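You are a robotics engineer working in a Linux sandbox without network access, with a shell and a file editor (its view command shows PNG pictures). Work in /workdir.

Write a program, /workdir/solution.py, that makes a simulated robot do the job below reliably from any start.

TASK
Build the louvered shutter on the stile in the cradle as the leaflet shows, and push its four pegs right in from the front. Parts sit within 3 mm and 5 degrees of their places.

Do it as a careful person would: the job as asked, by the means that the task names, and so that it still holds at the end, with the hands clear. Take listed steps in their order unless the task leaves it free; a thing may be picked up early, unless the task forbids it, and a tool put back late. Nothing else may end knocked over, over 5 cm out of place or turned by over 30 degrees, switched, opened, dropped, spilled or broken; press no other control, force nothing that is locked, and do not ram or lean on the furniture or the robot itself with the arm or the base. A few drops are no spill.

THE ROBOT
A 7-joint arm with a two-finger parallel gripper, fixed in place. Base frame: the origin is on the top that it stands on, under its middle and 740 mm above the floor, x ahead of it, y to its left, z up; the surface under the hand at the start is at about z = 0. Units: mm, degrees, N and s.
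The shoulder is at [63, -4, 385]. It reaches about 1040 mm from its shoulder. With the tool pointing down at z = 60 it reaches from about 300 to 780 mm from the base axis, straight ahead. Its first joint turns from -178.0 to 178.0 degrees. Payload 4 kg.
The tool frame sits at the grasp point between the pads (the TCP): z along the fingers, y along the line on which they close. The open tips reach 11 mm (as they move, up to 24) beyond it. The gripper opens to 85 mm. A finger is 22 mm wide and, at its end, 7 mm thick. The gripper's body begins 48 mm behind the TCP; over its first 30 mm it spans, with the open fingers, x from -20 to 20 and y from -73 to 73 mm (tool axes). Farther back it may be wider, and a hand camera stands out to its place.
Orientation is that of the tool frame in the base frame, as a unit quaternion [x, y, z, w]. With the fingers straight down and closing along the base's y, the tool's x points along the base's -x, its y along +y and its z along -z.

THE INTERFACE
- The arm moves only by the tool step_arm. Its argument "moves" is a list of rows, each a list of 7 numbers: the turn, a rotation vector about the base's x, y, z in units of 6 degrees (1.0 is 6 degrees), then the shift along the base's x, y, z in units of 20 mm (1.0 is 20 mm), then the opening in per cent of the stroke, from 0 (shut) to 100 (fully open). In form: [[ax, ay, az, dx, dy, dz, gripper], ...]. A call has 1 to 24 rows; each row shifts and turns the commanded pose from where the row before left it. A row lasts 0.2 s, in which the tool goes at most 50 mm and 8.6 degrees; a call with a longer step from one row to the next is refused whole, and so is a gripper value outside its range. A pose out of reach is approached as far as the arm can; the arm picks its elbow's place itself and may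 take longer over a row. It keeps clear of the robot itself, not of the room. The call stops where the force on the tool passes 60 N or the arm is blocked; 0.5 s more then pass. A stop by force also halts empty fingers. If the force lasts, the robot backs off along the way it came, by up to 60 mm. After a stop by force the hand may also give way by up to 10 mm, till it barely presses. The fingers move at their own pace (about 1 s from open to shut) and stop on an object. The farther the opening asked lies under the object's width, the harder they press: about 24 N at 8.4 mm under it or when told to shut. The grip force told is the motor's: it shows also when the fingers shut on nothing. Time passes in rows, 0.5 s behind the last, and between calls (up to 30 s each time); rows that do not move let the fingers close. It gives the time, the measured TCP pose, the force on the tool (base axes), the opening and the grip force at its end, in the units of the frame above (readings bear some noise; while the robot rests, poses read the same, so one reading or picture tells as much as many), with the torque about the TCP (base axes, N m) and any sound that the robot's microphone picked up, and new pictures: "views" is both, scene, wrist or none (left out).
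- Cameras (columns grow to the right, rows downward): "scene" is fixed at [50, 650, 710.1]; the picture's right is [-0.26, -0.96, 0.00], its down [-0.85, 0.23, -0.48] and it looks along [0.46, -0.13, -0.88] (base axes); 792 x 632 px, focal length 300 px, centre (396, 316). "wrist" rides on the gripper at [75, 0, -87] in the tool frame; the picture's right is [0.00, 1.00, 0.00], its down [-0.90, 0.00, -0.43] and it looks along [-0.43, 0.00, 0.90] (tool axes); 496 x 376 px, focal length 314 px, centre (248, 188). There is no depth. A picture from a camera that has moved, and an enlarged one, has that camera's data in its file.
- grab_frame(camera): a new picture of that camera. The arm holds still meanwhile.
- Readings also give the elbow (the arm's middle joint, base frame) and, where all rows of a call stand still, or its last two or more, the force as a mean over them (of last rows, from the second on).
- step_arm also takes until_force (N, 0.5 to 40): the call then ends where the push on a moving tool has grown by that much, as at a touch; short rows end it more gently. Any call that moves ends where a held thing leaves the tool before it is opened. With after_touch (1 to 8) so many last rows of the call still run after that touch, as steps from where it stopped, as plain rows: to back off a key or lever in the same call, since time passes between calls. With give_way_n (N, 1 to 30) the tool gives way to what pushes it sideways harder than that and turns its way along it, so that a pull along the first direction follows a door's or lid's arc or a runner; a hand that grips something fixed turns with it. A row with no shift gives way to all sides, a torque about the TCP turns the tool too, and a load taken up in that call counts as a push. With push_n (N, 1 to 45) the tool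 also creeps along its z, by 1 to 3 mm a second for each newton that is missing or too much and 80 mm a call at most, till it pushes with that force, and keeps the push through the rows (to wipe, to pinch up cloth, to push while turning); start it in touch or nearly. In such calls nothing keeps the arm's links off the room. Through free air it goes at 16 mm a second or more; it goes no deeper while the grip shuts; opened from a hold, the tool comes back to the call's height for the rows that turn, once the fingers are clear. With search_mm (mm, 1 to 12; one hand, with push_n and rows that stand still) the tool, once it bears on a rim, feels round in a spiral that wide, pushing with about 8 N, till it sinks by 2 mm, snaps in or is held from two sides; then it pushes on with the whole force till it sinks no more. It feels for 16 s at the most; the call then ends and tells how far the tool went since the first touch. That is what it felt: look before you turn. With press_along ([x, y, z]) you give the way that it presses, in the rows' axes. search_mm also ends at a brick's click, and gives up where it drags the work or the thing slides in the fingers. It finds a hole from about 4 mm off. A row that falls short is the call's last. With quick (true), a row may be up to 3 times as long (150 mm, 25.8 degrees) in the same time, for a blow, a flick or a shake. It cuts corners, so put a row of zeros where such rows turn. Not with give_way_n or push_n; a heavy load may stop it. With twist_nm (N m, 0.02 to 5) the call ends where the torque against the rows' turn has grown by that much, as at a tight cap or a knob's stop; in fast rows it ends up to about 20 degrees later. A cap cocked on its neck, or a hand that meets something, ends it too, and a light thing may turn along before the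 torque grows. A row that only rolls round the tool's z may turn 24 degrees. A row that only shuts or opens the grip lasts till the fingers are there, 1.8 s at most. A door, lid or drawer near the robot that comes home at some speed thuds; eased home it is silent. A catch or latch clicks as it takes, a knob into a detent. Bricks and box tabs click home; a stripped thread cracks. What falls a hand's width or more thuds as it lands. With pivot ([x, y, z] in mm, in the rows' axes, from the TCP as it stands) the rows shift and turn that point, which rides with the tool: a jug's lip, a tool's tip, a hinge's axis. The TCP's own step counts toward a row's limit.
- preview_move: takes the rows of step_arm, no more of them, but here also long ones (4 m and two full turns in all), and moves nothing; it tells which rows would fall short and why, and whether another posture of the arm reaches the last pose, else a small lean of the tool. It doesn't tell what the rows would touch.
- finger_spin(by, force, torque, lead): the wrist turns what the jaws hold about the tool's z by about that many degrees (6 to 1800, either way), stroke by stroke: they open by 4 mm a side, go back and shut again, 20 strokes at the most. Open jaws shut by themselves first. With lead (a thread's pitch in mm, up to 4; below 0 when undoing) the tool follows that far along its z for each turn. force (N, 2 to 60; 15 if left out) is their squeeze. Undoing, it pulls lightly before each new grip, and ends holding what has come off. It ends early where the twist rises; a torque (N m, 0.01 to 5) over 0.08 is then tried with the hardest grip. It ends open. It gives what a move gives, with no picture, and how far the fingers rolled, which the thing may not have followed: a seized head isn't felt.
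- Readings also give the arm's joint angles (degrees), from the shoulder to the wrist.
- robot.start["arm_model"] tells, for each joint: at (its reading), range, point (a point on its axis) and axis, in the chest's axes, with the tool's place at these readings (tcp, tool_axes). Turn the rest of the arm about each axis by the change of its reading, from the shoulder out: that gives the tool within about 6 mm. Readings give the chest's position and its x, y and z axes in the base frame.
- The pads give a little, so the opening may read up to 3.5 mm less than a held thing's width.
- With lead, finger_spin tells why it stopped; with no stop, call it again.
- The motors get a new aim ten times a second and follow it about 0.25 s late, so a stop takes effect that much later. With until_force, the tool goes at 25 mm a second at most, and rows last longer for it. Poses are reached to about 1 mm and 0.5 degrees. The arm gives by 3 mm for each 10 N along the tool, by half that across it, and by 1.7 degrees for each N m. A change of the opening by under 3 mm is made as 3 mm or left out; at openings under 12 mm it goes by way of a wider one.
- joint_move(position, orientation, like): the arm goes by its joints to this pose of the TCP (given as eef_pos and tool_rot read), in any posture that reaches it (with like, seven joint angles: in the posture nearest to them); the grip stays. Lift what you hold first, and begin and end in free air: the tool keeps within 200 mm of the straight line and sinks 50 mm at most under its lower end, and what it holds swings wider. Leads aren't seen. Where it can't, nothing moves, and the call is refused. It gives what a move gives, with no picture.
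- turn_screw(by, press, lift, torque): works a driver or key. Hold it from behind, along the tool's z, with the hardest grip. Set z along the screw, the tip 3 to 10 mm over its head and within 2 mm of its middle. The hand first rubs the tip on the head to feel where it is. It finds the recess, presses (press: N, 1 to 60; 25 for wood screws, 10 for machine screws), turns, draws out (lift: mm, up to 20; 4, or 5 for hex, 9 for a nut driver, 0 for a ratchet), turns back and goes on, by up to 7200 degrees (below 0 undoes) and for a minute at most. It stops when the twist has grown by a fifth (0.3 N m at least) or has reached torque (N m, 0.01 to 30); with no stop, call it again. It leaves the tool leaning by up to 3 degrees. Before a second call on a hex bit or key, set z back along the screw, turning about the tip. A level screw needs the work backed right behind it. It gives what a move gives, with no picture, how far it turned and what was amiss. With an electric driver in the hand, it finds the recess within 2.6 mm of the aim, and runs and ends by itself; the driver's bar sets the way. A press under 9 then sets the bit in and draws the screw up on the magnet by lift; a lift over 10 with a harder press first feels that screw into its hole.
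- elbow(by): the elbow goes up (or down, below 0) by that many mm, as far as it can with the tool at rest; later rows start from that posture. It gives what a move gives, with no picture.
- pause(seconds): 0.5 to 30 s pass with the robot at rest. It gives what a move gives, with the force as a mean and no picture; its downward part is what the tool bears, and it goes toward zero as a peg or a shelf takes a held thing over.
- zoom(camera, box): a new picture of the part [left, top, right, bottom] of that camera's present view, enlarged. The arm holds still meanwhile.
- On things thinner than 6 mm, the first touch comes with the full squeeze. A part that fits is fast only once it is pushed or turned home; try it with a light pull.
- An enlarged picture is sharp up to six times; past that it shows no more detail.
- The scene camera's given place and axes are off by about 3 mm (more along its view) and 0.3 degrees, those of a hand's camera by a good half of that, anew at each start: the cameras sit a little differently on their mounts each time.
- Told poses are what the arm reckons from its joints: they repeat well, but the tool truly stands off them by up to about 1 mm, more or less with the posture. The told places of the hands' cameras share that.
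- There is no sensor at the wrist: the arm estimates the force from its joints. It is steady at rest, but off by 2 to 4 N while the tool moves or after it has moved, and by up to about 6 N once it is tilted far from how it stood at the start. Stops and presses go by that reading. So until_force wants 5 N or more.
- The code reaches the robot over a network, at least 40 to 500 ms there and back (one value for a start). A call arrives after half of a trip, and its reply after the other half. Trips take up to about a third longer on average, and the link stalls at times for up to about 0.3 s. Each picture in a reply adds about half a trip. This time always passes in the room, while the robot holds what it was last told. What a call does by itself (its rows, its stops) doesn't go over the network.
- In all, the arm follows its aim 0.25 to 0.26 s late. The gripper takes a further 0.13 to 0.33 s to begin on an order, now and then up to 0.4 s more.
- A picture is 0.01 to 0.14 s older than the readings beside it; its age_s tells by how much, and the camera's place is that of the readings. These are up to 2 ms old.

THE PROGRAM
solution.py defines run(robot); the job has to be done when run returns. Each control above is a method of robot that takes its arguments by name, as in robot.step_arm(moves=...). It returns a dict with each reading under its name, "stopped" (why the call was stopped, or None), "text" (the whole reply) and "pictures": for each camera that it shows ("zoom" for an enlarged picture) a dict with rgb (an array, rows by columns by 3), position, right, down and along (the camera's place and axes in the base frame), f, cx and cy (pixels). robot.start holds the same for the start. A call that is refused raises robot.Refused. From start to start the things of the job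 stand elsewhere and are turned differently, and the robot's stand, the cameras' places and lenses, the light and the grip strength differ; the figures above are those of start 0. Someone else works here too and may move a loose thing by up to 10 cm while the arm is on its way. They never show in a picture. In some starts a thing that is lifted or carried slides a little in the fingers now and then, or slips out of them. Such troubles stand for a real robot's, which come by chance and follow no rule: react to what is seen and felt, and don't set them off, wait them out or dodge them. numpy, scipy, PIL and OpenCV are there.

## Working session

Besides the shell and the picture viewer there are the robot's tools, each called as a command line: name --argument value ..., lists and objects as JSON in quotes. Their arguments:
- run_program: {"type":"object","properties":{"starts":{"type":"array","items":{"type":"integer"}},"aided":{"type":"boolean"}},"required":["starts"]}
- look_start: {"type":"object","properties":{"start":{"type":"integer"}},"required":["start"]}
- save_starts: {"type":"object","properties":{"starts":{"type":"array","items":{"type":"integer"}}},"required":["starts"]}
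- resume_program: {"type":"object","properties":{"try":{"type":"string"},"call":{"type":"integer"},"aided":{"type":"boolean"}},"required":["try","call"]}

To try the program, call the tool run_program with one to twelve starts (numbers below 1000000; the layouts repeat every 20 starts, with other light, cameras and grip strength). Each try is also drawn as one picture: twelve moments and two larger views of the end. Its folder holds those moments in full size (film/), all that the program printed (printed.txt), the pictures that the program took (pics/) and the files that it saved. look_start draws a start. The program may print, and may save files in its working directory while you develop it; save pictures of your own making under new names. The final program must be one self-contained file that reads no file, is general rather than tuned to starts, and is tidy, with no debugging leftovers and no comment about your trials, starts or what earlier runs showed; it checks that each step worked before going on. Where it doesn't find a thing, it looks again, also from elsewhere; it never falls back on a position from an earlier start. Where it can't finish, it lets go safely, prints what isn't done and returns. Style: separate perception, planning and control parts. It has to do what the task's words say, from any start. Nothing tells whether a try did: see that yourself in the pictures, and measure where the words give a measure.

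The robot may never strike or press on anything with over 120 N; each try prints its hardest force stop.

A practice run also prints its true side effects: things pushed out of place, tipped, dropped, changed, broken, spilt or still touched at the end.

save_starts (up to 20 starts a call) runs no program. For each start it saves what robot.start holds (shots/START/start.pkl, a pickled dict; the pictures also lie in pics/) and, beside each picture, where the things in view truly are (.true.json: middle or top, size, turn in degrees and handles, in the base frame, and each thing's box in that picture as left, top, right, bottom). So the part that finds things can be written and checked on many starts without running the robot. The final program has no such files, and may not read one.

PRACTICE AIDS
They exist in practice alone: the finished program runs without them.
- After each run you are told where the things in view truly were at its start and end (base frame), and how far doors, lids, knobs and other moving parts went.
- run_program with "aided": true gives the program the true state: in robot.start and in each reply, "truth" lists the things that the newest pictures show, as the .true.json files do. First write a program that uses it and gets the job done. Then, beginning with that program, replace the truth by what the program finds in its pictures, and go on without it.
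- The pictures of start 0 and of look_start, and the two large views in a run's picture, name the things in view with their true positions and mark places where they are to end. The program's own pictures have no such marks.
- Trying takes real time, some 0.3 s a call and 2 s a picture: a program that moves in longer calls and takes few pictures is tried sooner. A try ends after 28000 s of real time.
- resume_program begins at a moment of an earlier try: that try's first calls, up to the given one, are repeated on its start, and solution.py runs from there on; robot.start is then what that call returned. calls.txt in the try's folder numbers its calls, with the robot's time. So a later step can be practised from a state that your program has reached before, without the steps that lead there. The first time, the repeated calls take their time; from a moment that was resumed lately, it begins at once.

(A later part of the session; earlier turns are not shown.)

run_program --starts '[68,69,70,71,72,73,74,75,77,78,79,80]'

```text
start 68: the program ran to its end; ended at 1348 s after 698 calls; force stops 0; side effects: none; picture: runs/048_start68/film.png
truly, at the start (base frame, mm): upper shutter stile middle [112.0, -325.0, 18.0], turned 135.0 degrees; tenoned shutter rail middle [742.0, 104.0, 15.0], turned 58.0 degrees; tenoned shutter rail middle [826.0, 209.0, 15.0], turned 43.0 degrees; louver slat middle [257.0, -315.0, 13.0], turned 53.0 degrees; louver slat middle [334.0, -294.0, 15.0], turned 46.0 degrees; louver slat middle [403.0, -290.0, 15.0], turned 44.0 degrees; louver slat middle [440.0, -233.0, 15.0], turned 43.0 degrees; louver slat middle [464.0, -176.0, 15.0], turned 40.0 degrees; louver slat middle [525.0, -152.0, 15.0], turned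 48.0 degrees; louver slat middle [561.0, -107.0, 15.0], turned 45.0 degrees; louver slat middle [581.0, -51.0, 15.0], turned 43.0 degrees; louver slat middle [639.0, -20.0, 15.0], turned 44.0 degrees; louver slat middle [674.0, 37.0, 15.0], turned 33.0 degrees; square walnut peg middle [595.0, 163.0, 8.0], turned -46.0 degrees; square walnut peg middle [629.0, 207.0, 8.0], turned 41.0 degrees; square walnut peg middle [683.0, 280.0, 8.0], turned 49.0 degrees
truly, at the end (base frame, mm): upper shutter stile middle [407.0, -38.0, 196.0], turned -135.0 degrees; tenoned shutter rail middle [286.0, -160.0, 116.0], turned 45.0 degrees; tenoned shutter rail middle [529.0, 83.0, 116.0], turned 45.0 degrees; louver slat middle [499.0, 54.0, 116.0], turned -100.0 degrees; louver slat middle [335.0, -111.0, 116.0], turned -100.0 degrees; louver slat middle [315.0, -131.0, 116.0], turned -100.0 degrees; louver slat middle [356.0, -90.0, 116.0], turned 80.0 degrees; louver slat middle [376.0, -70.0, 116.0], turned -100.0 degrees; louver slat middle [397.0, -49.0, 116.0], turned -100.0 degrees; louver slat middle [417.0, -29.0, 116.0], turned -100.0 degrees; louver slat middle [438.0, -8.0, 116.0], turned -100.0 degrees; louver slat middle [458.0, 13.0, 116.0], turned 80.0 degrees; louver slat middle [479.0, 33.0, 116.0], turned 80.0 degrees; square walnut peg middle [293.0, -168.0, 195.0], turned 45.0 degrees; square walnut peg middle [292.0, -168.0, 37.0], turned 45.0 degrees; square walnut peg middle [536.0, 75.0, 37.0], turned 45.0 degrees
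slat 3: the slat is not where it was
slat 3: the slat does not go in
calls 698 time 1348.0

start 69: the program ran to its end; ended at 1176 s after 612 calls; force stops 0; side effects: none; picture: runs/048_start69/film.png
truly, at the start (base frame, mm): upper shutter stile middle [289.0, -178.0, 18.0], turned -178.0 degrees; tenoned shutter rail middle [437.0, 596.0, 15.0], turned 96.0 degrees; tenoned shutter rail middle [475.0, 707.0, 15.0], turned 101.0 degrees; louver slat middle [437.0, -105.0, 3.0], turned 85.0 degrees; louver slat middle [405.0, 8.0, 13.0], turned 96.0 degrees; louver slat middle [450.0, 83.0, 15.0], turned 85.0 degrees; louver slat middle [453.0, 145.0, 15.0], turned 94.0 degrees; louver slat middle [453.0, 203.0, 15.0], turned 90.0 degrees; louver slat middle [460.0, 265.0, 15.0], turned 85.0 degrees; louver slat middle [468.0, 320.0, 15.0], turned 88.0 degrees; louver slat middle [473.0, 379.0, 15.0], turned 94.0 degrees; louver slat middle [480.0, 433.0, 15.0], turned 91.0 degrees; louver slat middle [455.0, 493.0, 15.0], turned 89.0 degrees; square walnut peg middle [214.0, 399.0, 8.0], turned 122.0 degrees; square walnut peg middle [264.0, 546.0, 8.0], turned 95.0 degrees; square walnut peg middle [312.0, 707.0, 8.0], turned 60.0 degrees
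truly, at the end (base frame, mm): upper shutter stile middle [315.0, 259.0, 196.0], turned -90.0 degrees; tenoned shutter rail middle [315.0, 431.0, 116.0], turned 90.0 degrees; tenoned shutter rail middle [315.0, 88.0, 116.0], turned 90.0 degrees; louver slat middle [315.0, 390.0, 116.0], turned -55.0 degrees; louver slat middle [315.0, 216.0, 116.0], turned -55.0 degrees; louver slat middle [315.0, 129.0, 116.0], turned -55.0 degrees; louver slat middle [315.0, 158.0, 116.0], turned -55.0 degrees; louver slat middle [315.0, 187.0, 116.0], turned -55.0 degrees; louver slat middle [315.0, 274.0, 116.0], turned 125.0 degrees; louver slat middle [315.0, 245.0, 116.0], turned -55.0 degrees; louver slat middle [315.0, 332.0, 116.0], turned -55.0 degrees; louver slat middle [315.0, 303.0, 116.0], turned 125.0 degrees; louver slat middle [315.0, 361.0, 116.0], turned 125.0 degrees; square walnut peg middle [325.0, 431.0, 195.0], turned 90.0 degrees; square walnut peg middle [326.0, 88.0, 37.0], turned 90.0 degrees; square walnut peg middle [325.0, 432.0, 37.0], turned 90.0 degrees
calls 612 time 1175.4

start 70: the program ran to its end; ended at 1564 s after 742 calls; force stops 0; side effects: none; picture: runs/048_start70/film.png
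truly, at the start (base frame, mm): upper shutter stile middle [178.0, -199.0, 18.0], turned -169.0 degrees; tenoned shutter rail middle [417.0, 575.0, 15.0], turned 97.0 degrees; tenoned shutter rail middle [385.0, 710.0, 15.0], turned 86.0 degrees; louver slat middle [351.0, -72.0, 12.0], turned 113.0 degrees; louver slat middle [402.0, 29.0, 15.0], turned 87.0 degrees; louver slat middle [418.0, 80.0, 15.0], turned 90.0 degrees; louver slat middle [421.0, 134.0, 15.0], turned 95.0 degrees; louver slat middle [438.0, 210.0, 15.0], turned 91.0 degrees; louver slat middle [434.0, 265.0, 15.0], turned 93.0 degrees; louver slat middle [430.0, 324.0, 15.0], turned 93.0 degrees; louver slat middle [418.0, 380.0, 15.0], turned 90.0 degrees; louver slat middle [412.0, 441.0, 15.0], turned 91.0 degrees; louver slat middle [423.0, 493.0, 15.0], turned 89.0 degrees; square walnut peg middle [166.0, 493.0, 8.0], turned -68.0 degrees; square walnut peg middle [226.0, 586.0, 8.0], turned 59.0 degrees; square walnut peg middle [165.0, 632.0, 8.0], turned 97.0 degrees
truly, at the end (base frame, mm): upper shutter stile middle [265.0, 260.0, 196.0], turned -90.0 degrees; tenoned shutter rail middle [265.0, 88.0, 116.0], turned 90.0 degrees; tenoned shutter rail middle [265.0, 432.0, 116.0], turned 90.0 degrees; louver slat middle [265.0, 129.0, 116.0], turned -55.0 degrees; louver slat middle [265.0, 158.0, 116.0], turned -55.0 degrees; louver slat middle [265.0, 187.0, 116.0], turned -55.0 degrees; louver slat middle [265.0, 216.0, 116.0], turned -55.0 degrees; louver slat middle [265.0, 245.0, 116.0], turned -55.0 degrees; louver slat middle [265.0, 274.0, 116.0], turned -55.0 degrees; louver slat middle [265.0, 304.0, 116.0], turned -55.0 degrees; louver slat middle [265.0, 332.0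, 116.0], turned 125.0 degrees; louver slat middle [265.0, 362.0, 116.0], turned 125.0 degrees; louver slat middle [265.0, 391.0, 116.0], turned 125.0 degrees; square walnut peg middle [276.0, 88.0, 195.0], turned 90.0 degrees; square walnut peg middle [275.0, 432.0, 37.0], turned 90.0 degrees; square walnut peg middle [276.0, 88.0, 37.0], turned 90.0 degrees
slat 8: the slat slipped out of the fingers
slat 8: the slat slipped out of the fingers
slat 10: the slat slipped out of the fingers
calls 742 time 1563.5

start 71: the program ran to its end; ended at 1127 s after 598 calls; force stops 0; side effects: none; picture: runs/048_start71/film.png
truly, at the start (base frame, mm): upper shutter stile middle [277.0, -193.0, 18.0], turned 170.0 degrees; tenoned shutter rail middle [448.0, 581.0, 15.0], turned 83.0 degrees; tenoned shutter rail middle [460.0, 727.0, 15.0], turned 100.0 degrees; louver slat middle [455.0, -58.0, 15.0], turned 85.0 degrees; louver slat middle [455.0, 0.0, 15.0], turned 89.0 degrees; louver slat middle [451.0, 71.0, 15.0], turned 91.0 degrees; louver slat middle [454.0, 123.0, 15.0], turned 89.0 degrees; louver slat middle [475.0, 204.0, 15.0], turned 89.0 degrees; louver slat middle [468.0, 264.0, 15.0], turned 87.0 degrees; louver slat middle [468.0, 320.0, 15.0], turned 89.0 degrees; louver slat middle [476.0, 382.0, 15.0], turned 96.0 degrees; louver slat middle [468.0, 440.0, 15.0], turned 92.0 degrees; louver slat middle [477.0, 492.0, 15.0], turned 89.0 degrees; square walnut peg middle [309.0, 611.0, 8.0], turned 99.0 degrees; square walnut peg middle [238.0, 751.0, 8.0], turned 66.0 degrees; lower shutter stile middle [315.0, 260.0, 36.0], turned 90.0 degrees
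truly, at the end (base frame, mm): upper shutter stile middle [315.0, 260.0, 196.0], turned -90.0 degrees; tenoned shutter rail middle [314.0, 88.0, 116.0], turned 90.0 degrees; tenoned shutter rail middle [314.0, 432.0, 116.0], turned 90.0 degrees; louver slat middle [315.0, 130.0, 116.0], turned 125.0 degrees; louver slat middle [315.0, 159.0, 116.0], turned -55.0 degrees; louver slat middle [315.0, 188.0, 116.0], turned -55.0 degrees; louver slat middle [315.0, 217.0, 116.0], turned -55.0 degrees; louver slat middle [315.0, 246.0, 116.0], turned -55.0 degrees; louver slat middle [315.0, 275.0, 116.0], turned -55.0 degrees; louver slat middle [315.0, 304.0, 116.0], turned -55.0 degrees; louver slat middle [315.0, 333.0, 116.0], turned -55.0 degrees; louver slat middle [315.0, 362.0, 116.0], turned 125.0 degrees; louver slat middle [315.0, 391.0, 116.0], turned -55.0 degrees; square walnut peg middle [325.0, 88.0, 195.0], turned 90.0 degrees; square walnut peg middle [325.0, 432.0, 37.0], turned 90.0 degrees; square walnut peg middle [325.0, 89.0, 37.0], turned 90.0 degrees
calls 598 time 1127.1

start 72: the program ran to its end; ended at 1653 s after 844 calls; force stops 0; side effects: none; picture: runs/048_start72/film.png
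truly, at the start (base frame, mm): upper shutter stile middle [314.0, -104.0, 18.0], turned -158.0 degrees; tenoned shutter rail middle [462.0, 698.0, 15.0], turned 83.0 degrees; tenoned shutter rail middle [446.0, 785.0, 15.0], turned 80.0 degrees; louver slat middle [351.0, 29.0, 9.0], turned 95.0 degrees; louver slat middle [463.0, 111.0, 15.0], turned 92.0 degrees; louver slat middle [462.0, 179.0, 15.0], turned 90.0 degrees; louver slat middle [453.0, 238.0, 15.0], turned 87.0 degrees; louver slat middle [447.0, 294.0, 15.0], turned 92.0 degrees; louver slat middle [452.0, 362.0, 15.0], turned 94.0 degrees; louver slat middle [464.0, 417.0, 15.0], turned 90.0 degrees; louver slat middle [446.0, 480.0, 15.0], turned 88.0 degrees; louver slat middle [482.0, 540.0, 15.0], turned 87.0 degrees; louver slat middle [463.0, 602.0, 15.0], turned 92.0 degrees; square walnut peg middle [226.0, 530.0, 8.0], turned -27.0 degrees; square walnut peg middle [341.0, 588.0, 8.0], turned 97.0 degrees; square walnut peg middle [251.0, 652.0, 8.0], turned 101.0 degrees
truly, at the end (base frame, mm): upper shutter stile middle [315.0, 360.0, 196.0], turned 90.0 degrees; tenoned shutter rail middle [315.0, 188.0, 116.0], turned 90.0 degrees; tenoned shutter rail middle [315.0, 532.0, 116.0], turned -90.0 degrees; louver slat middle [315.0, 229.0, 116.0], turned -55.0 degrees; louver slat middle [315.0, 259.0, 116.0], turned 125.0 degrees; louver slat middle [315.0, 490.0, 116.0], turned 125.0 degrees; louver slat middle [315.0, 287.0, 116.0], turned -55.0 degrees; louver slat middle [315.0, 316.0, 116.0], turned -55.0 degrees; louver slat middle [315.0, 345.0, 116.0], turned 125.0 degrees; louver slat middle [315.0, 374.0, 116.0], turned 125.0 degrees; louver slat middle [315.0, 403.0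, 116.0], turned -55.0 degrees; louver slat middle [315.0, 433.0, 116.0], turned -55.0 degrees; louver slat middle [315.0, 461.0, 116.0], turned 125.0 degrees; square walnut peg middle [325.0, 188.0, 37.0], turned 90.0 degrees; square walnut peg middle [325.0, 532.0, 195.0], turned -90.0 degrees; square walnut peg middle [325.0, 532.0, 37.0], turned 90.0 degrees
rail 2: the rail slipped out of the fingers
slat 2: the slat slipped out of the fingers
slat 2: the slat slipped out of the fingers
slat 8: the slat has shifted in the fingers
upper stile: the upper stile slipped out of the fingers
peg 4: the peg slipped out of the fingers
calls 844 time 1653.0

start 73: the program ran to its end; ended at 2056 s after 934 calls; force stops 0; side effects: shutter slat4 on the floor; picture: runs/048_start73/film.png
truly, at the start (base frame, mm): upper shutter stile middle [264.0, -196.0, 18.0], turned 179.0 degrees; tenoned shutter rail middle [472.0, 594.0, 15.0], turned 87.0 degrees; tenoned shutter rail middle [477.0, 716.0, 15.0], turned 97.0 degrees; louver slat middle [460.0, -56.0, 15.0], turned 106.0 degrees; louver slat middle [480.0, 15.0, 15.0], turned 92.0 degrees; louver slat middle [487.0, 82.0, 15.0], turned 95.0 degrees; louver slat middle [468.0, 140.0, 15.0], turned 92.0 degrees; louver slat middle [460.0, 204.0, 15.0], turned 86.0 degrees; louver slat middle [455.0, 262.0, 15.0], turned 94.0 degrees; louver slat middle [456.0, 319.0, 15.0], turned 93.0 degrees; louver slat middle [469.0, 381.0, 15.0], turned 95.0 degrees; louver slat middle [478.0, 441.0, 15.0], turned 95.0 degrees; louver slat middle [484.0, 506.0, 15.0], turned 81.0 degrees; square walnut peg middle [257.0, 488.0, 8.0], turned 46.0 degrees; square walnut peg middle [248.0, 543.0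, 8.0], turned -118.0 degrees; lower shutter stile middle [315.0, 260.0, 36.0], turned 90.0 degrees
truly, at the end (base frame, mm): upper shutter stile middle [264.0, -196.0, 18.0], turned 179.0 degrees; tenoned shutter rail middle [315.0, 88.0, 116.0], turned 91.0 degrees; tenoned shutter rail middle [315.0, 432.0, 116.0], turned 90.0 degrees; louver slat middle [316.0, 361.0, 116.0], turned 125.0 degrees; louver slat middle [315.0, 129.0, 116.0], turned -55.0 degrees; louver slat middle [313.0, 156.0, 116.0], turned -55.0 degrees; louver slat middle [312.0, 185.0, 116.0], turned 125.0 degrees; louver slat middle [1164.0, -151.0, -737.0], turned 49.0 degrees; louver slat middle [314.0, 215.0, 116.0], turned 125.0 degrees; louver slat middle [315.0, 245.0, 116.0], turned 125.0 degrees; louver slat middle [312.0, 272.0, 116.0], turned -55.0 degrees; louver slat middle [312.0, 301.0, 116.0], turned -55.0 degrees; louver slat middle [313.0, 331.0, 116.0], turned -55.0 degrees; square walnut peg middle [257.0, 488.0, 8.0], turned 46.0 degrees; square walnut peg middle [248.0, 543.0, 8.0], turned -118.0 degrees; lower shutter stile middle [315.0, 260.0, 36.0], turned 90.0 degrees
slat 1: the slat slipped out of the fingers
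slat 2: the slat slipped out of the fingers
slat 3: the slat slipped out of the fingers
slat 3: the slat slipped out of the fingers
slat 3: the slat slipped out of the fingers
slat 5: the slat slipped out of the fingers
slat 10: no slat is to be seen
slat 10: no slat is to be seen
slat 10: no slat is to be seen
slat 10: no slat is to be seen
slat 10: no slat is to be seen
slat 10: no slat is to be seen
slat 10: no slat is to be seen
slat 10: no slat is to be seen
slat 10: no slat is to be seen
slat 10: no slat is to be seen
FAILED at slat 10
calls 934 time 2056.0

start 74: the program ran to its end; ended at 1900 s after 882 calls; force stops 0; side effects: none; picture: runs/048_start74/film.png
truly, at the start (base frame, mm): upper shutter stile middle [152.0, -293.0, 18.0], turned 136.0 degrees; tenoned shutter rail middle [711.0, 183.0, 15.0], turned 27.0 degrees; tenoned shutter rail middle [808.0, 258.0, 15.0], turned 40.0 degrees; louver slat middle [226.0, -245.0, 11.0], turned 52.0 degrees; louver slat middle [347.0, -269.0, 15.0], turned 49.0 degrees; louver slat middle [400.0, -220.0, 15.0], turned 38.0 degrees; louver slat middle [428.0, -147.0, 15.0], turned 47.0 degrees; louver slat middle [472.0, -115.0, 15.0], turned 43.0 degrees; louver slat middle [530.0, -81.0, 15.0], turned 45.0 degrees; louver slat middle [557.0, -34.0, 15.0], turned 43.0 degrees; louver slat middle [602.0, 8.0, 15.0], turned 39.0 degrees; louver slat middle [645.0, 46.0, 15.0], turned 45.0 degrees; louver slat middle [669.0, 96.0, 15.0], turned 42.0 degrees; square walnut peg middle [559.0, 226.0, 8.0], turned 0.0 degrees; square walnut peg middle [529.0, 278.0, 8.0], turned -53.0 degrees; square walnut peg middle [662.0, 337.0, 8.0], turned 67.0 degrees
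truly, at the end (base frame, mm): upper shutter stile middle [406.0, 31.0, 196.0], turned -135.0 degrees; tenoned shutter rail middle [285.0, -90.0, 116.0], turned 45.0 degrees; tenoned shutter rail middle [528.0, 153.0, 116.0], turned 45.0 degrees; louver slat middle [314.0, -61.0, 116.0], turned -100.0 degrees; louver slat middle [335.0, -41.0, 116.0], turned -100.0 degrees; louver slat middle [355.0, -20.0, 116.0], turned -100.0 degrees; louver slat middle [376.0, 0.0, 116.0], turned 80.0 degrees; louver slat middle [397.0, 21.0, 116.0], turned -100.0 degrees; louver slat middle [499.0, 124.0, 116.0], turned 80.0 degrees; louver slat middle [417.0, 42.0, 116.0], turned -100.0 degrees; louver slat middle [438.0, 62.0, 116.0], turned -100.0 degrees; louver slat middle [458.0, 83.0, 116.0], turned -100.0 degrees; louver slat middle [479.0, 103.0, 116.0], turned 80.0 degrees; square walnut peg middle [535.0, 145.0, 195.0], turned 45.0 degrees; square walnut peg middle [292.0, -98.0, 37.0], turned 45.0 degrees; square walnut peg middle [536.0, 146.0, 37.0], turned 45.0 degrees
rail 1: the rail slipped out of the fingers
slat 6: the slat slipped out of the fingers
slat 10: the fingers missed the slat
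upper stile: the upper stile does not go on
upper stile: the upper stile slipped out of the fingers
calls 882 time 1900.0

start 75: the program ran to its end; ended at 1292 s after 608 calls; force stops 0; side effects: none; picture: runs/048_start75/film.png
truly, at the start (base frame, mm): upper shutter stile middle [180.0, -203.0, 18.0], turned -168.0 degrees; tenoned shutter rail middle [367.0, 604.0, 15.0], turned 91.0 degrees; tenoned shutter rail middle [360.0, 711.0, 15.0], turned 106.0 degrees; louver slat middle [364.0, -52.0, 15.0], turned 88.0 degrees; louver slat middle [385.0, 16.0, 15.0], turned 85.0 degrees; louver slat middle [344.0, 73.0, 15.0], turned 88.0 degrees; louver slat middle [386.0, 145.0, 15.0], turned 87.0 degrees; louver slat middle [372.0, 207.0, 15.0], turned 89.0 degrees; louver slat middle [385.0, 266.0, 15.0], turned 86.0 degrees; louver slat middle [368.0, 320.0, 15.0], turned 89.0 degrees; louver slat middle [357.0, 377.0, 15.0], turned 96.0 degrees; louver slat middle [368.0, 440.0, 15.0], turned 92.0 degrees; louver slat middle [383.0, 514.0, 15.0], turned 83.0 degrees; square walnut peg middle [212.0, 569.0, 8.0], turned 78.0 degrees; square walnut peg middle [217.0, 618.0, 8.0], turned 78.0 degrees; square walnut peg middle [159.0, 732.0, 8.0], turned 97.0 degrees
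truly, at the end (base frame, mm): upper shutter stile middle [215.0, 260.0, 196.0], turned -90.0 degrees; tenoned shutter rail middle [215.0, 88.0, 116.0], turned 90.0 degrees; tenoned shutter rail middle [215.0, 432.0, 116.0], turned 90.0 degrees; louver slat middle [215.0, 130.0, 116.0], turned -55.0 degrees; louver slat middle [215.0, 159.0, 116.0], turned -55.0 degrees; louver slat middle [215.0, 188.0, 116.0], turned -55.0 degrees; louver slat middle [215.0, 217.0, 116.0], turned -55.0 degrees; louver slat middle [215.0, 246.0, 116.0], turned -55.0 degrees; louver slat middle [215.0, 275.0, 116.0], turned -55.0 degrees; louver slat middle [215.0, 304.0, 116.0], turned -55.0 degrees; louver slat middle [215.0, 333.0, 116.0], turned 125.0 degrees; louver slat middle [215.0, 362.0, 116.0], turned -55.0 degrees; louver slat middle [215.0, 391.0, 116.0], turned -55.0 degrees; square walnut peg middle [225.0, 88.0, 37.0], turned 90.0 degrees; square walnut peg middle [225.0, 432.0, 37.0], turned 90.0 degrees; square walnut peg middle [225.0, 87.0, 195.0], turned 90.0 degrees
peg 1: the fingers missed the peg
calls 608 time 1291.5

start 77: the program ran to its end; ended at 1269 s after 665 calls; force stops 0; side effects: none; picture: runs/048_start77/film.png
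truly, at the start (base frame, mm): upper shutter stile middle [15.0, -238.0, 18.0], turned 130.0 degrees; tenoned shutter rail middle [675.0, 101.0, 15.0], turned 31.0 degrees; tenoned shutter rail middle [770.0, 199.0, 15.0], turned 50.0 degrees; louver slat middle [249.0, -371.0, 15.0], turned 43.0 degrees; louver slat middle [283.0, -327.0, 15.0], turned 42.0 degrees; louver slat middle [301.0, -258.0, 15.0], turned 47.0 degrees; louver slat middle [374.0, -241.0, 15.0], turned 44.0 degrees; louver slat middle [383.0, -176.0, 15.0], turned 44.0 degrees; louver slat middle [449.0, -147.0, 15.0], turned 41.0 degrees; louver slat middle [486.0, -105.0, 15.0], turned 43.0 degrees; louver slat middle [530.0, -52.0, 15.0], turned 43.0 degrees; louver slat middle [581.0, -20.0, 15.0], turned 46.0 degrees; louver slat middle [627.0, 23.0, 15.0], turned 48.0 degrees; square walnut peg middle [480.0, 201.0, 8.0], turned -150.0 degrees; square walnut peg middle [569.0, 189.0, 8.0], turned 61.0 degrees; square walnut peg middle [534.0, 120.0, 8.0], turned 105.0 degrees
truly, at the end (base frame, mm): upper shutter stile middle [335.0, -39.0, 196.0], turned -135.0 degrees; tenoned shutter rail middle [214.0, -161.0, 116.0], turned 45.0 degrees; tenoned shutter rail middle [457.0, 83.0, 116.0], turned 45.0 degrees; louver slat middle [243.0, -131.0, 116.0], turned -100.0 degrees; louver slat middle [264.0, -111.0, 116.0], turned -100.0 degrees; louver slat middle [305.0, -70.0, 116.0], turned -100.0 degrees; louver slat middle [284.0, -91.0, 116.0], turned -100.0 degrees; louver slat middle [366.0, -8.0, 116.0], turned -100.0 degrees; louver slat middle [325.0, -49.0, 116.0], turned -100.0 degrees; louver slat middle [346.0, -29.0, 116.0], turned -100.0 degrees; louver slat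 middle [387.0, 12.0, 116.0], turned 80.0 degrees; louver slat middle [407.0, 33.0, 116.0], turned -100.0 degrees; louver slat middle [428.0, 53.0, 116.0], turned -100.0 degrees; square walnut peg middle [464.0, 75.0, 195.0], turned 45.0 degrees; square walnut peg middle [464.0, 76.0, 37.0], turned 45.0 degrees; square walnut peg middle [221.0, -168.0, 37.0], turned 45.0 degrees
slat 8: the slat slipped out of the fingers
peg 1: the peg slipped out of the fingers
calls 665 time 1268.5

start 78: the program ran to its end; ended at 1077 s after 622 calls; force stops 0; side effects: none; picture: runs/048_start78/film.png
truly, at the start (base frame, mm): upper shutter stile middle [168.0, -366.0, 18.0], turned 140.0 degrees; tenoned shutter rail middle [749.0, 68.0, 15.0], turned 52.0 degrees; tenoned shutter rail middle [830.0, 203.0, 15.0], turned 70.0 degrees; louver slat middle [309.0, -382.0, 15.0], turned 44.0 degrees; louver slat middle [324.0, -316.0, 15.0], turned 48.0 degrees; louver slat middle [374.0, -272.0, 15.0], turned 51.0 degrees; louver slat middle [412.0, -218.0, 15.0], turned 49.0 degrees; louver slat middle [465.0, -194.0, 15.0], turned 43.0 degrees; louver slat middle [516.0, -154.0, 15.0], turned 41.0 degrees; louver slat middle [572.0, -108.0, 15.0], turned 49.0 degrees; louver slat middle [600.0, -62.0, 15.0], turned 45.0 degrees; louver slat middle [647.0, -36.0, 15.0], turned 45.0 degrees; louver slat middle [705.0, 9.0, 15.0], turned 46.0 degrees; square walnut peg middle [571.0, 178.0, 8.0], turned 82.0 degrees; square walnut peg middle [482.0, 223.0, 8.0], turned -98.0 degrees; square walnut peg middle [601.0, 241.0, 8.0], turned 75.0 degrees
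truly, at the end (base frame, mm): upper shutter stile middle [407.0, -39.0, 196.0], turned -135.0 degrees; tenoned shutter rail middle [528.0, 83.0, 116.0], turned 45.0 degrees; tenoned shutter rail middle [285.0, -160.0, 116.0], turned 45.0 degrees; louver slat middle [315.0, -131.0, 116.0], turned -100.0 degrees; louver slat middle [335.0, -110.0, 116.0], turned -100.0 degrees; louver slat middle [356.0, -90.0, 116.0], turned 80.0 degrees; louver slat middle [376.0, -69.0, 116.0], turned -100.0 degrees; louver slat middle [397.0, -49.0, 116.0], turned -100.0 degrees; louver slat middle [417.0, -28.0, 116.0], turned -100.0 degrees; louver slat middle [458.0, 13.0, 116.0], turned -100.0 degrees; louver slat middle [437.0, -8.0, 116.0], turned 80.0 degrees; louver slat middle [479.0, 33.0, 116.0], turned -100.0 degrees; louver slat middle [499.0, 54.0, 116.0], turned -100.0 degrees; square walnut peg middle [293.0, -168.0, 37.0], turned 45.0 degrees; square walnut peg middle [535.0, 76.0, 195.0], turned 45.0 degrees; square walnut peg middle [536.0, 76.0, 37.0], turned 45.0 degrees
peg 2: the peg does not go in
calls 622 time 1077.3

start 79: the program ran to its end; ended at 1236 s after 601 calls; force stops 0; side effects: none; picture: runs/048_start79/film.png
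truly, at the start (base frame, mm): upper shutter stile middle [48.0, -283.0, 18.0], turned 139.0 degrees; tenoned shutter rail middle [728.0, 118.0, 15.0], turned 44.0 degrees; tenoned shutter rail middle [786.0, 206.0, 15.0], turned 71.0 degrees; louver slat middle [254.0, -338.0, 15.0], turned 52.0 degrees; louver slat middle [316.0, -297.0, 15.0], turned 41.0 degrees; louver slat middle [342.0, -243.0, 15.0], turned 46.0 degrees; louver slat middle [380.0, -187.0, 15.0], turned 38.0 degrees; louver slat middle [444.0, -170.0, 15.0], turned 44.0 degrees; louver slat middle [467.0, -108.0, 15.0], turned 48.0 degrees; louver slat middle [511.0, -75.0, 15.0], turned 44.0 degrees; louver slat middle [561.0, -32.0, 15.0], turned 43.0 degrees; louver slat middle [596.0, 22.0, 15.0], turned 40.0 degrees; louver slat middle [683.0, 68.0, 15.0], turned 54.0 degrees; square walnut peg middle [567.0, 206.0, 8.0], turned 28.0 degrees; square walnut peg middle [451.0, 218.0, 8.0], turned 28.0 degrees; square walnut peg middle [614.0, 277.0, 8.0], turned 66.0 degrees
truly, at the end (base frame, mm): upper shutter stile middle [371.0, -4.0, 196.0], turned -135.0 degrees; tenoned shutter rail middle [250.0, -126.0, 116.0], turned 45.0 degrees; tenoned shutter rail middle [493.0, 118.0, 116.0], turned 45.0 degrees; louver slat middle [279.0, -96.0, 116.0], turned -100.0 degrees; louver slat middle [300.0, -76.0, 116.0], turned -100.0 degrees; louver slat middle [320.0, -56.0, 116.0], turned -100.0 degrees; louver slat middle [361.0, -15.0, 116.0], turned -100.0 degrees; louver slat middle [341.0, -35.0, 116.0], turned -100.0 degrees; louver slat middle [381.0, 6.0, 116.0], turned 80.0 degrees; louver slat middle [402.0, 27.0, 116.0], turned -100.0 degrees; louver slat middle [423.0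, 47.0, 116.0], turned -100.0 degrees; louver slat middle [443.0, 68.0, 116.0], turned 80.0 degrees; louver slat middle [464.0, 89.0, 116.0], turned -100.0 degrees; square walnut peg middle [257.0, -133.0, 37.0], turned 45.0 degrees; square walnut peg middle [499.0, 110.0, 195.0], turned 45.0 degrees; square walnut peg middle [500.0, 110.0, 37.0], turned 45.0 degrees
calls 601 time 1235.5

start 80: the program ran to its end; ended at 1333 s after 688 calls; force stops 0; side effects: none; picture: runs/048_start80/film.png
truly, at the start (base frame, mm): upper shutter stile middle [213.0, -181.0, 18.0], turned -170.0 degrees; tenoned shutter rail middle [408.0, 538.0, 15.0], turned 112.0 degrees; tenoned shutter rail middle [399.0, 676.0, 15.0], turned 77.0 degrees; louver slat middle [396.0, -91.0, 15.0], turned 93.0 degrees; louver slat middle [429.0, -23.0, 15.0], turned 88.0 degrees; louver slat middle [418.0, 30.0, 15.0], turned 90.0 degrees; louver slat middle [420.0, 95.0, 15.0], turned 90.0 degrees; louver slat middle [396.0, 146.0, 15.0], turned 90.0 degrees; louver slat middle [399.0, 209.0, 15.0], turned 86.0 degrees; louver slat middle [410.0, 265.0, 15.0], turned 88.0 degrees; louver slat middle [405.0, 337.0, 15.0], turned 93.0 degrees; louver slat middle [418.0, 390.0, 15.0], turned 92.0 degrees; louver slat middle [418.0, 450.0, 15.0], turned 89.0 degrees; square walnut peg middle [277.0, 477.0, 8.0], turned -82.0 degrees; square walnut peg middle [253.0, 550.0, 8.0], turned 103.0 degrees; square walnut peg middle [236.0, 638.0, 8.0], turned 85.0 degrees
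truly, at the end (base frame, mm): upper shutter stile middle [265.0, 210.0, 196.0], turned -90.0 degrees; tenoned shutter rail middle [265.0, 38.0, 116.0], turned 90.0 degrees; tenoned shutter rail middle [264.0, 382.0, 116.0], turned -90.0 degrees; louver slat middle [265.0, 80.0, 116.0], turned -55.0 degrees; louver slat middle [265.0, 109.0, 116.0], turned -55.0 degrees; louver slat middle [265.0, 138.0, 116.0], turned -55.0 degrees; louver slat middle [265.0, 167.0, 116.0], turned -55.0 degrees; louver slat middle [265.0, 196.0, 116.0], turned -55.0 degrees; louver slat middle [265.0, 225.0, 116.0], turned -55.0 degrees; louver slat middle [265.0, 254.0, 116.0], turned 125.0 degrees; louver slat middle [265.0, 283.0, 116.0], turned 125.0 degrees; louver slat middle [265.0, 312.0, 116.0], turned -55.0 degrees; louver slat middle [265.0, 341.0, 116.0], turned -55.0 degrees; square walnut peg middle [275.0, 382.0, 195.0], turned 90.0 degrees; square walnut peg middle [275.0, 39.0, 37.0], turned 90.0 degrees; square walnut peg middle [275.0, 383.0, 37.0], turned 90.0 degrees
rail 1: the rail is not where it was
slat 6: the slat slipped out of the fingers
calls 688 time 1332.4
```

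```bash
cd /workdir; grep -n "PRINT\|SOUND\|STOP\|survey\|stray\|== \|step" runs/048_start73/log.txt | cut -c1-220 | head -90
```

```text
1:[0 0] ===== finding the parts
2:[17 47] ===== rail 1
11:[37 96] ===== rail 2
20:[56 130] ===== slat 1
31:[77 174] STOP stopped in row 3: the held thing left the tool; the commanded pose is now the measured one F [3.5, -0.7, 0.4]
32:[78 176] PRINT slat 1: the slat slipped out of the fingers
34:[98 219] stray slat [ 414. -204.   39.] 3 ('[ 413.02 -203.54   39.  ] rv [ 0.    0.   88.61]', array([0.02, 1.  , 0.  ]), array([0., 0., 1.]))
35:[98 219] survey [('slat', [413.0, -204.0, 39.0])] missing []
44:[118 253] ===== slat 2
56:[141 296] STOP the held thing left the tool; the commanded pose is now the measured one F [5.3, 1.7, 1.1]
57:[142 298] PRINT slat 2: the slat slipped out of the fingers
60:[163 345] stray upper stile [ 215. -196.   18.] 3 ('[ 264.06 -196.44   18.  ] rv [ 0.    0.   -0.86]', array([ 1.  , -0.02,  0.  ]), array([0., 0., 1.]))
62:[169 371] stray slat [ 435. -146.    0.] 3 ('[ 426.23 -208.37   39.  ] rv [ 0.    0.   89.84]', array([0., 1., 0.]), array([0., 0., 1.]))
63:[169 371] survey [('upper stile', [264.0, -196.0, 18.0]), ('slat', [426.0, -208.0, 39.0])] missing []
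72:[190 419] ===== slat 3
77:[198 434] STOP the held thing left the tool; the commanded pose is now the measured one F [0.1, -0.8, 0.2]
78:[198 434] SOUND heard: thud
79:[199 436] PRINT slat 3: the slat slipped out of the fingers
81:[217 472] stray slat [461. 206.  15.] 3 ('[424.71 168.7   14.77] rv [  6.4    0.06 174.41]', array([-0.99,  0.1 ,  0.07]), array([ 0.07, -0.  ,  1.  ]))
83:[223 488] stray slat [461. 203.  15.] 3 ('[461.06 206.63  15.04] rv [ 0.   -0.    0.08]', array([1., 0., 0.]), array([-0., -0.,  1.]))
84:[223 488] survey [('upper stile', [264.0, -196.0, 18.0]), ('slat', [425.0, 169.0, 15.0]), ('slat', [461.0, 207.0, 15.0])] missing []
88:[229 501] STOP stopped in row 4: the held thing left the tool; the commanded pose is now the measured one F [0.3, 1.3, -1.4]
89:[230 504] PRINT slat 3: the slat slipped out of the fingers
92:[251 543] stray slat [464. 204.  15.] 3 ('[463.97 204.5   15.04] rv [ 0.   -0.   -1.27]', array([ 1.  , -0.02,  0.  ]), array([-0., -0.,  1.]))
93:[251 543] survey [('upper stile', [264.0, -196.0, 18.0]), ('slat', [425.0, 169.0, 15.0]), ('slat', [464.0, 204.0, 15.0])] missing []
97:[258 565] STOP stopped in row 6: the held thing left the tool; the commanded pose is now the measured one F [1.3, 1.1, -0.4]
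98:[258 565] SOUND heard: thud
99:[259 568] SOUND heard: thud
100:[259 568] PRINT slat 3: the slat slipped out of the fingers
101:[277 604] stray slat [462. 205.   0.] 3 None
102:[293 649] stray slat [462. 205.   0.] 3 None
103:[293 649] survey [('upper stile', [264.0, -196.0, 18.0]), ('slat', [425.0, 169.0, 15.0])] missing ['slat']
119:[331 716] ===== slat 4
135:[367 779] ===== slat 5
140:[375 795] STOP the held thing left the tool; the commanded pose is now the measured one F [0.8, 2.3, -0.9]
141:[375 795] SOUND heard: thud
142:[376 798] PRINT slat 5: the slat slipped out of the fingers
145:[395 835] stray slat [408. 233.  17.] 3 ('[407.79 232.96  16.94] rv [ 0.01  4.03 -0.24]', array([ 1.  , -0.  , -0.07]), array([ 0.07, -0.  ,  1.  ]))
146:[401 851] stray slat [470. 207.   0.] 3 None
147:[418 891] stray slat [470. 207.   0.] 3 None
148:[418 891] survey [('upper stile', [264.0, -196.0, 18.0]), ('slat', [408.0, 233.0, 17.0])] missing ['slat']
164:[455 961] ===== slat 6
180:[491 1026] ===== slat 7
196:[528 1093] ===== slat 8
212:[565 1163] ===== slat 9
228:[601 1226] ===== slat 10
229:[601 1226] PRINT slat 10: no slat is to be seen
230:[619 1267] stray slat [ 414. -199.    0.] 3 None
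231:[637 1314] stray slat [ 414. -199.    0.] 3 None
232:[637 1314] survey [('upper stile', [264.0, -196.0, 18.0])] missing ['slat']
233:[637 1314] PRINT slat 10: no slat is to be seen
234:[655 1358] stray slat [ 414. -199.    0.] 3 None
237:[675 1406] stray slat [ 414. -199.    0.] 3 None
238:[675 1406] survey [('upper stile', [264.0, -196.0, 18.0])] missing ['slat']
239:[675 1406] PRINT slat 10: no slat is to be seen
240:[692 1451] stray slat [ 414. -199.    0.] 3 None
241:[710 1499] stray slat [ 414. -199.    0.] 3 None
242:[710 1499] survey [('upper stile', [264.0, -196.0, 18.0])] missing ['slat']
243:[710 1499] PRINT slat 10: no slat is to be seen
244:[728 1545] stray slat [ 414. -199.    0.] 3 None
245:[746 1592] stray slat [ 414. -199.    0.] 3 None
246:[746 1592] survey [('upper stile', [264.0, -196.0, 18.0])] missing ['slat']
247:[746 1592] PRINT slat 10: no slat is to be seen
249:[766 1637] stray slat [ 414. -199.    0.] 3 None
250:[784 1683] stray slat [ 414. -199.    0.] 3 None
251:[784 1683] survey [('upper stile', [264.0, -196.0, 18.0])] missing ['slat']
252:[784 1683] PRINT slat 10: no slat is to be seen
254:[802 1727] stray slat [ 414. -199.    0.] 3 None
255:[820 1773] stray slat [ 414. -199.    0.] 3 None
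256:[820 1773] survey [('upper stile', [264.0, -196.0, 18.0])] missing ['slat']
257:[820 1773] PRINT slat 10: no slat is to be seen
258:[838 1817] stray slat [ 414. -199.    0.] 3 None
260:[858 1864] stray slat [ 414. -199.    0.] 3 None
261:[858 1864] survey [('upper stile', [264.0, -196.0, 18.0])] missing ['slat']
262:[858 1864] PRINT slat 10: no slat is to be seen
264:[878 1910] stray slat [ 414. -199.    0.] 3 None
265:[896 1954] stray slat [ 414. -199.    0.] 3 None
266:[896 1954] survey [('upper stile', [264.0, -196.0, 18.0])] missing ['slat']
267:[896 1954] PRINT slat 10: no slat is to be seen
268:[913 1997] stray slat [ 414. -199.    0.] 3 None
269:[931 2045] stray slat [ 414. -199.    0.] 3 None
270:[931 2045] survey [('upper stile', [264.0, -196.0, 18.0])] missing ['slat']
271:[931 2045] PRINT slat 10: no slat is to be seen
272:[931 2045] PRINT FAILED at slat 10
274:[934 2056] PRINT calls 934 time 2056.0
```

View /workdir/runs/048_start73/film.png

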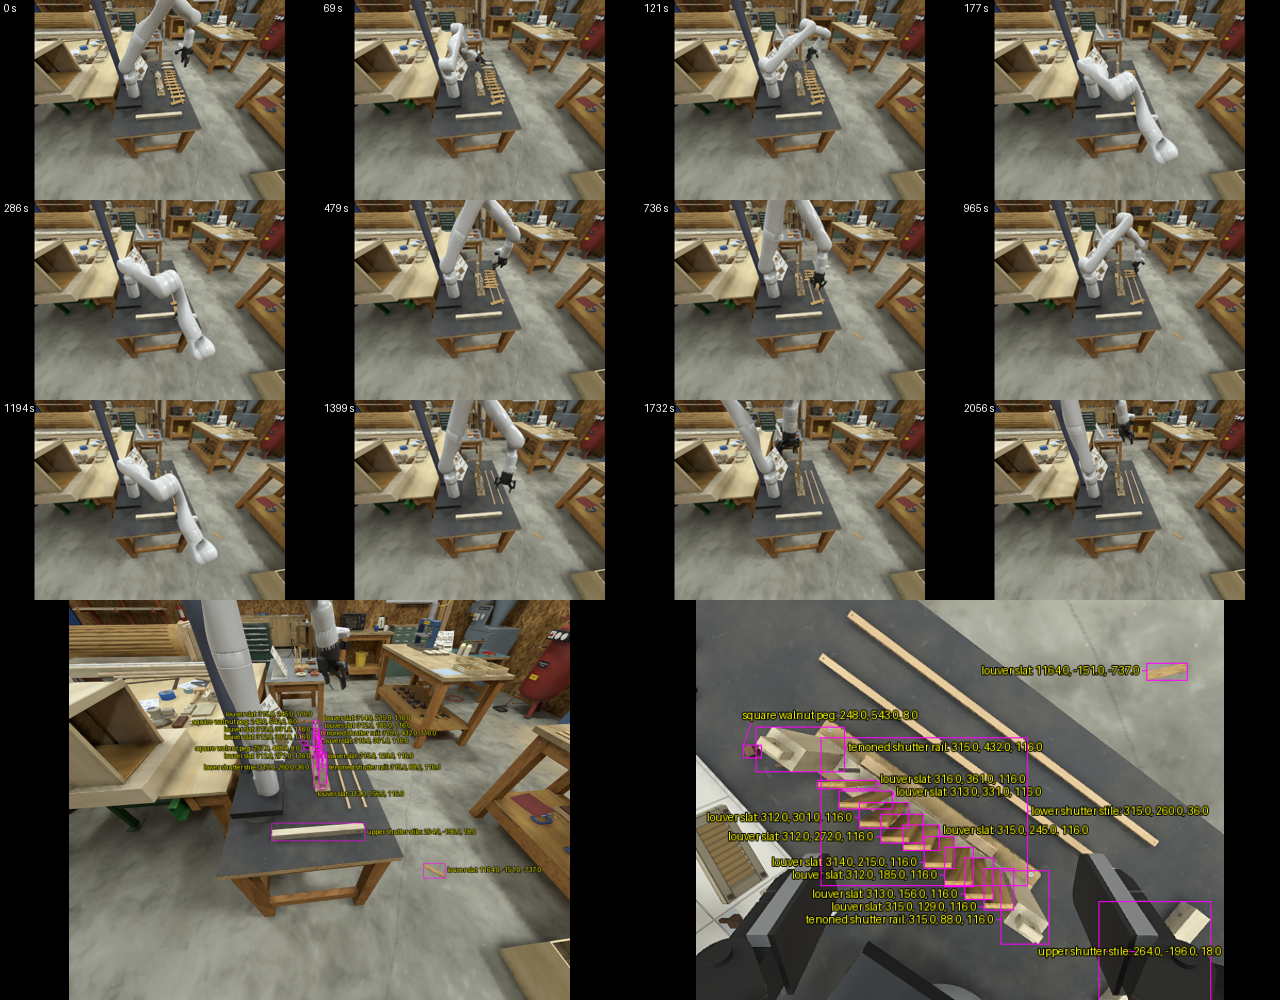

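```bash
cd /workdir; sed -n 72,103p runs/048_start73/log.txt | cut -c1-230; sed -n 252,262p runs/048_start73/calls.txt | cut -c1-900
```

```text
[190 419] ===== slat 3
[193 425] fit lying slat [ 1.25 -0.6   0.  ] rv [-0.   0.   0.1] sup 1.00 end 1.00 n 103
[194 428] feel -0.0 err [ 0.1 -0.1 -0.1] F [1.5 0.9 0.8] T [-0.15, 0.2, 0.04]
[195 429] opening 0 -> 32.0 grip 41.1
[198 432] jm [-10.  22.   0.  94.  -0.  63. -35.] [  3.  25.   1.  89.  -0.  65. -25.]
[198 434] STOP the held thing left the tool; the commanded pose is now the measured one F [0.1, -0.8, 0.2]
[198 434] SOUND heard: thud
[199 436] PRINT slat 3: the slat slipped out of the fingers
[217 472] fit lying slat [ 0.01 -0.   -0.  ] rv [0.01 0.01 0.  ] sup 0.80 end 0.83 n 276
[217 472] stray slat [461. 206.  15.] 3 ('[424.71 168.7   14.77] rv [  6.4    0.06 174.41]', array([-0.99,  0.1 ,  0.07]), array([ 0.07, -0.  ,  1.  ]))
[223 488] fit lying slat [ 0.21 -0.01  0.2 ] rv [-1.48  0.42 -0.04] sup 0.94 end 0.97 n 332
[223 488] stray slat [461. 203.  15.] 3 ('[461.06 206.63  15.04] rv [ 0.   -0.    0.08]', array([1., 0., 0.]), array([-0., -0.,  1.]))
[223 488] survey [('upper stile', [264.0, -196.0, 18.0]), ('slat', [425.0, 169.0, 15.0]), ('slat', [461.0, 207.0, 15.0])] missing []
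[226 496] fit lying slat [ 0.97 -0.48  0.  ] rv [-0.    0.    0.06] sup 1.00 end 1.00 n 123
[227 499] feel 0.3 err [0.5 0.4 0.1] F [0.4 1.7 1.2] T [-0.21, -0.02, 0.03]
[228 500] opening 0 -> 32.0 grip 40.5
[229 501] STOP stopped in row 4: the held thing left the tool; the commanded pose is now the measured one F [0.3, 1.3, -1.4]
[230 504] PRINT slat 3: the slat slipped out of the fingers
[238 516] REFUSED joint_move it found no way there; nothing moved
[251 543] fit lying slat [-0.04  0.11  0.83] rv [ 0.31  0.02 -0.08] sup 0.88 end 0.97 n 308
[251 543] stray slat [464. 204.  15.] 3 ('[463.97 204.5   15.04] rv [ 0.   -0.   -1.27]', array([ 1.  , -0.02,  0.  ]), array([-0., -0.,  1.]))
[251 543] survey [('upper stile', [264.0, -196.0, 18.0]), ('slat', [425.0, 169.0, 15.0]), ('slat', [464.0, 204.0, 15.0])] missing []
[254 558] fit lying slat [ 1.28 -0.11 -0.  ] rv [-0.   0.   0.1] sup 1.00 end 1.00 n 103
[255 561] feel -0.1 err [-0.2 -0.1  0.4] F [ 0.   1.6 -0.3] T [-0.3, -0.01, 0.04]
[256 562] opening 0 -> 32.0 grip 40.9
[258 565] STOP stopped in row 6: the held thing left the tool; the commanded pose is now the measured one F [1.3, 1.1, -0.4]
[258 565] SOUND heard: thud
[259 568] SOUND heard: thud
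[259 568] PRINT slat 3: the slat slipped out of the fingers
[277 604] stray slat [462. 205.   0.] 3 None
[293 649] stray slat [462. 205.   0.] 3 None
[293 649] survey [('upper stile', [264.0, -196.0, 18.0]), ('slat', [425.0, 169.0, 15.0])] missing ['slat']
252 558.4 s grab_frame
253 560.7 s step_arm
254 561.9 s step_arm
255 563.3 s step_arm
256 565.3 s step_arm
257 567.5 s step_arm
258 570.3 s joint_move
259 572.3 s step_arm
260 572.4 s grab_frame
261 575.3 s joint_move
262 578.1 s joint_move
```

```bash
cd /workdir; sed -n 80,140p dev/hook.py; cat dev/dfail.py; sed -n 60,120p dev/dry.py; ls runs/048_start73 | grep ck_; ls runs/048_start73/pics | sed -n 1,5p
```

```text
    strays=[p.stray for p in w.loose]
    d=dict(n=PX.n,trip=TRIP,strays=strays,fix={k:(v.centres,v.halves,v.axes) for k,v in w.fixtures.items()},loose=parts(w.loose),built=parts(w.built),stile=P2(w.stile),outline=w.table_outline,
      aim=P2(a.aim),opening=a.opening,mount=P2(a.mount),held=parts([a.held]) if a.held else None,hw=a.held_width,grip=a.grip and (P2(a.grip.pose),P2(a.grip.closed),a.grip.width,a.grip.opening),table=b.lookout.table,
      start={k:v for k,v in START.items() if k!='pictures'}|{'pictures':{'wrist':START['pictures']['wrist']}})
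    pickle.dump(d,open('ck_%s.pkl'%name.replace(' ',''),'wb'))
def restore(robot,path):
    global START
    d=pickle.load(open(path,'rb')); now=robot.start; START=robot.start=d['start']; robot.n=d['n']
    b=Builder(robot); w,a=b.world,b.arm; parts=lambda L:[Part(KINDS[n],Pose(*p)) for n,p in L]
    w.fixtures={k:Solid(*v) for k,v in d['fix'].items() if k!='table'}; w.loose=parts(d['loose']); w.built=parts(d['built']); w.stile=Pose(*d['stile']); w.table_outline=d['outline']
    a.aim=Pose(*d['aim']); a.opening=d['opening']; a.mount=Pose(*d['mount']); a.held=parts(d['held'])[0] if d['held'] else None; a.held_width=d['hw']; b.lookout.table=d['table']
    for p,f in zip(w.loose,d.get('strays',[])): p.stray=f
    a.reading=now if 'eef_pos' in now and 'joint angles' in now else robot.pause(seconds=0.5)
    return b
RESUME=None; UNTIL=None; AFTER=None
_print=print
def print(*a,**k):
    _print(*a,**k)
    if 'file' not in k and PX is not None:
        log('PRINT',*a)
        if B is not None and B.world.built: dump(B,'fail%d'%PX.n)
def run(robot):
    global PX,B,START
    PX=robot=Proxy(robot); START=robot.start
    B=builder=restore(robot,RESUME[0]) if RESUME else Builder(robot)
    steps=builder.steps(); names=[n for n,_ in steps]
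    try:
        for name,step in steps[names.index(RESUME[1]) if RESUME else 0:names.index(UNTIL) if UNTIL else None]:
            log('=====',name)
            if builder.world.stile is not None: dump(builder,name)
            if not builder.attempt(name,step): print('FAILED at',name); break
        else:
            dump(builder,'end')
            if AFTER: AFTER(builder)
        if not UNTIL: builder.withdraw()
    except Exception: print(traceback.format_exc())
    print('calls',PX.n,'time',PX.t)

if 'NOHOOK' not in globals():
    _ws=wood_share
    def wood_share(view,slat,table):
        r=_ws(view,slat,table); log('wood',round(float(r),2),'seen',int(view.shows(slat.pose(np.linspace(-62,-12,21)[:,None]*EX)).sum())); return r
# usage: dfail.py seed layout : runs the dry job and pickles the world at the first "no way"
import sys; ARGS=sys.argv[1:]; sys.argv=['x']
exec(open('/workdir/dev/dry.py').read())
_hd=Handling.drag
def hd(s,part):
    r=_hd(s,part)
    if r is None:
        w=s.world; P2=lambda p:(p.p,p.R); parts=lambda L:[(p.kind.name,P2(p.pose)) for p in L]
        pickle.dump(dict(fix={k:(v.centres,v.halves,v.axes) for k,v in w.fixtures.items()},loose=parts(w.loose),built=parts(w.built),stile=P2(w.stile),outline=w.table_outline,start=R.start,idx=w.loose.index(part)),open('/workdir/tmp/noway_%s_%s.pkl'%tuple(ARGS[:2]),'wb')); raise SystemExit
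    return r
Handling.drag=hd
_print(job(int(ARGS[1]),int(ARGS[0]),0.2))
    for part in list(HIDDEN): _examine(s,part.kind,part.pose.p)
def _examine(s,kind,spot):
    views=[]; points=spot*[1,1,0]+[[x,y,25] for x in (-30,30) for y in (-30,30)]
    for _ in range(3): views+=s.look_at(points,240+0.6*kind.length,unlike=[v.camera.p for v in views])
    if len(views)<3: say('  ! views',len(views))
    part=next(p for p in HIDDEN if p.kind is kind); HIDDEN.remove(part); part.stray=True; s.world.loose.append(part); return True
Lookout.survey=_survey; Lookout.examine=_examine
Loose=list
_lose=World.lose
def lose(s,p):
    if p in s.loose: HIDDEN.append(p)
    _lose(s,p)
World.lose=lose
_take=Porter.take
def take(s,pick):
    R.stop=0; s.arm.set_opening0=s.arm.set_opening
    def so(o):
        if o==0: R.stop=pick.grip.width; HIDDEN.remove(pick.part); R.drop=RNG.uniform(0.1,7) if RNG.random()<PD else None
        return Arm.set_opening(s.arm,o)
    s.arm.set_opening=so
    if pick.cost>3.5 or pick.part.stray: say('  take',pick.part.kind.name,gd(pick.grip),'c%.1f'%pick.cost)
    try: return _take(s,pick)
    finally: del s.arm.set_opening
Porter.take=take
_turn=Porter.turn_over
def turn_over(s,part):
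    r=_turn(s,part)
    if r and part not in s.world.loose:
        rest=part.pose; k=part.side
        tilt=angle_between((rest@quarter_turns(k)).z,EZ)
        k=0 if k in part.kind.alike or part.kind is RAIL else k
        if part.kind is not UPPER_STILE or abs(rest.z[2])>0.3: k=0 if rest.z[2]>0 or part.kind is not UPPER_STILE else (1 if (rest@quarter_turns(1)).z[2]>0 else 3)
        part.pose=on_table(part.kind,Pose(rest.p,turn(bearing(rest.x)*EZ))@quarter_turns(-k)); say('  turned to',part.side); HIDDEN.append(part)
    return r
Porter.turn_over=turn_over
_drag=Porter.drag
def drag(s,part):
    a=part.pose.p.copy(); t=time.time(); r=_drag(s,part); say('  drag',r,part.kind.name,(s.world.stile.R.T@(part.pose.p-a)).round(),'%.0fs'%(time.time()-t))
    if r and abs(part.pose.z[2])>0.85 and part.side==0: part.pose=settled(part.kind,part.pose,s.world.solid(part))
    return r
Porter.drag=drag
_fs=Lookout.fallen_slats
def fs(s):
    n=R.n; r=_fs(s)
    if R.n==n: say('  ! no slat view')
    return r
Lookout.fallen_slats=fs
_pinch=Builder.pinch_peg
def pinch(s,*a): _pinch(s,*a); return 0
Builder.pinch_peg=pinch
_poke=Builder.poke_peg
def poke(s,*a): _poke(s,*a); return 0
Builder.poke_peg=poke
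_print=print
def print(*a): say(' *',*a)
def fresh(s,seed=0,pd=0):
    global B,R,HIDDEN,OUT,RNG,PD
    w,pl,h=setup(s); st=start(s); R=Dry(st,pl.kinematics); B=Builder(R); B.world.__dict__.update(w.__dict__); B.world.loose=Loose(w.loose); HIDDEN=[]; OUT=[]; RNG=np.random.default_rng(seed*100+s); PD=pd
    return B
def job(s,seed,pd):
    fresh(s,seed,pd); t=time.time(); ok=True
ck_fail142.pkl
ck_fail199.pkl
ck_fail230.pkl
ck_fail259.pkl
ck_fail376.pkl
ck_fail601.pkl
ck_fail637.pkl
ck_fail675.pkl
ck_fail710.pkl
ck_fail746.pkl
ck_fail78.pkl
ck_fail784.pkl
ck_fail820.pkl
ck_fail858.pkl
ck_fail896.pkl
ck_fail931.pkl
ck_fail934.pkl
ck_rail1.pkl
ck_rail2.pkl
ck_slat1.pkl
ck_slat10.pkl
ck_slat2.pkl
ck_slat3.pkl
ck_slat4.pkl
ck_slat5.pkl
ck_slat6.pkl
ck_slat7.pkl
ck_slat8.pkl
ck_slat9.pkl
000_scene.json
000_scene.png
000_wrist.json
000_wrist.png
003_wrist.json
```

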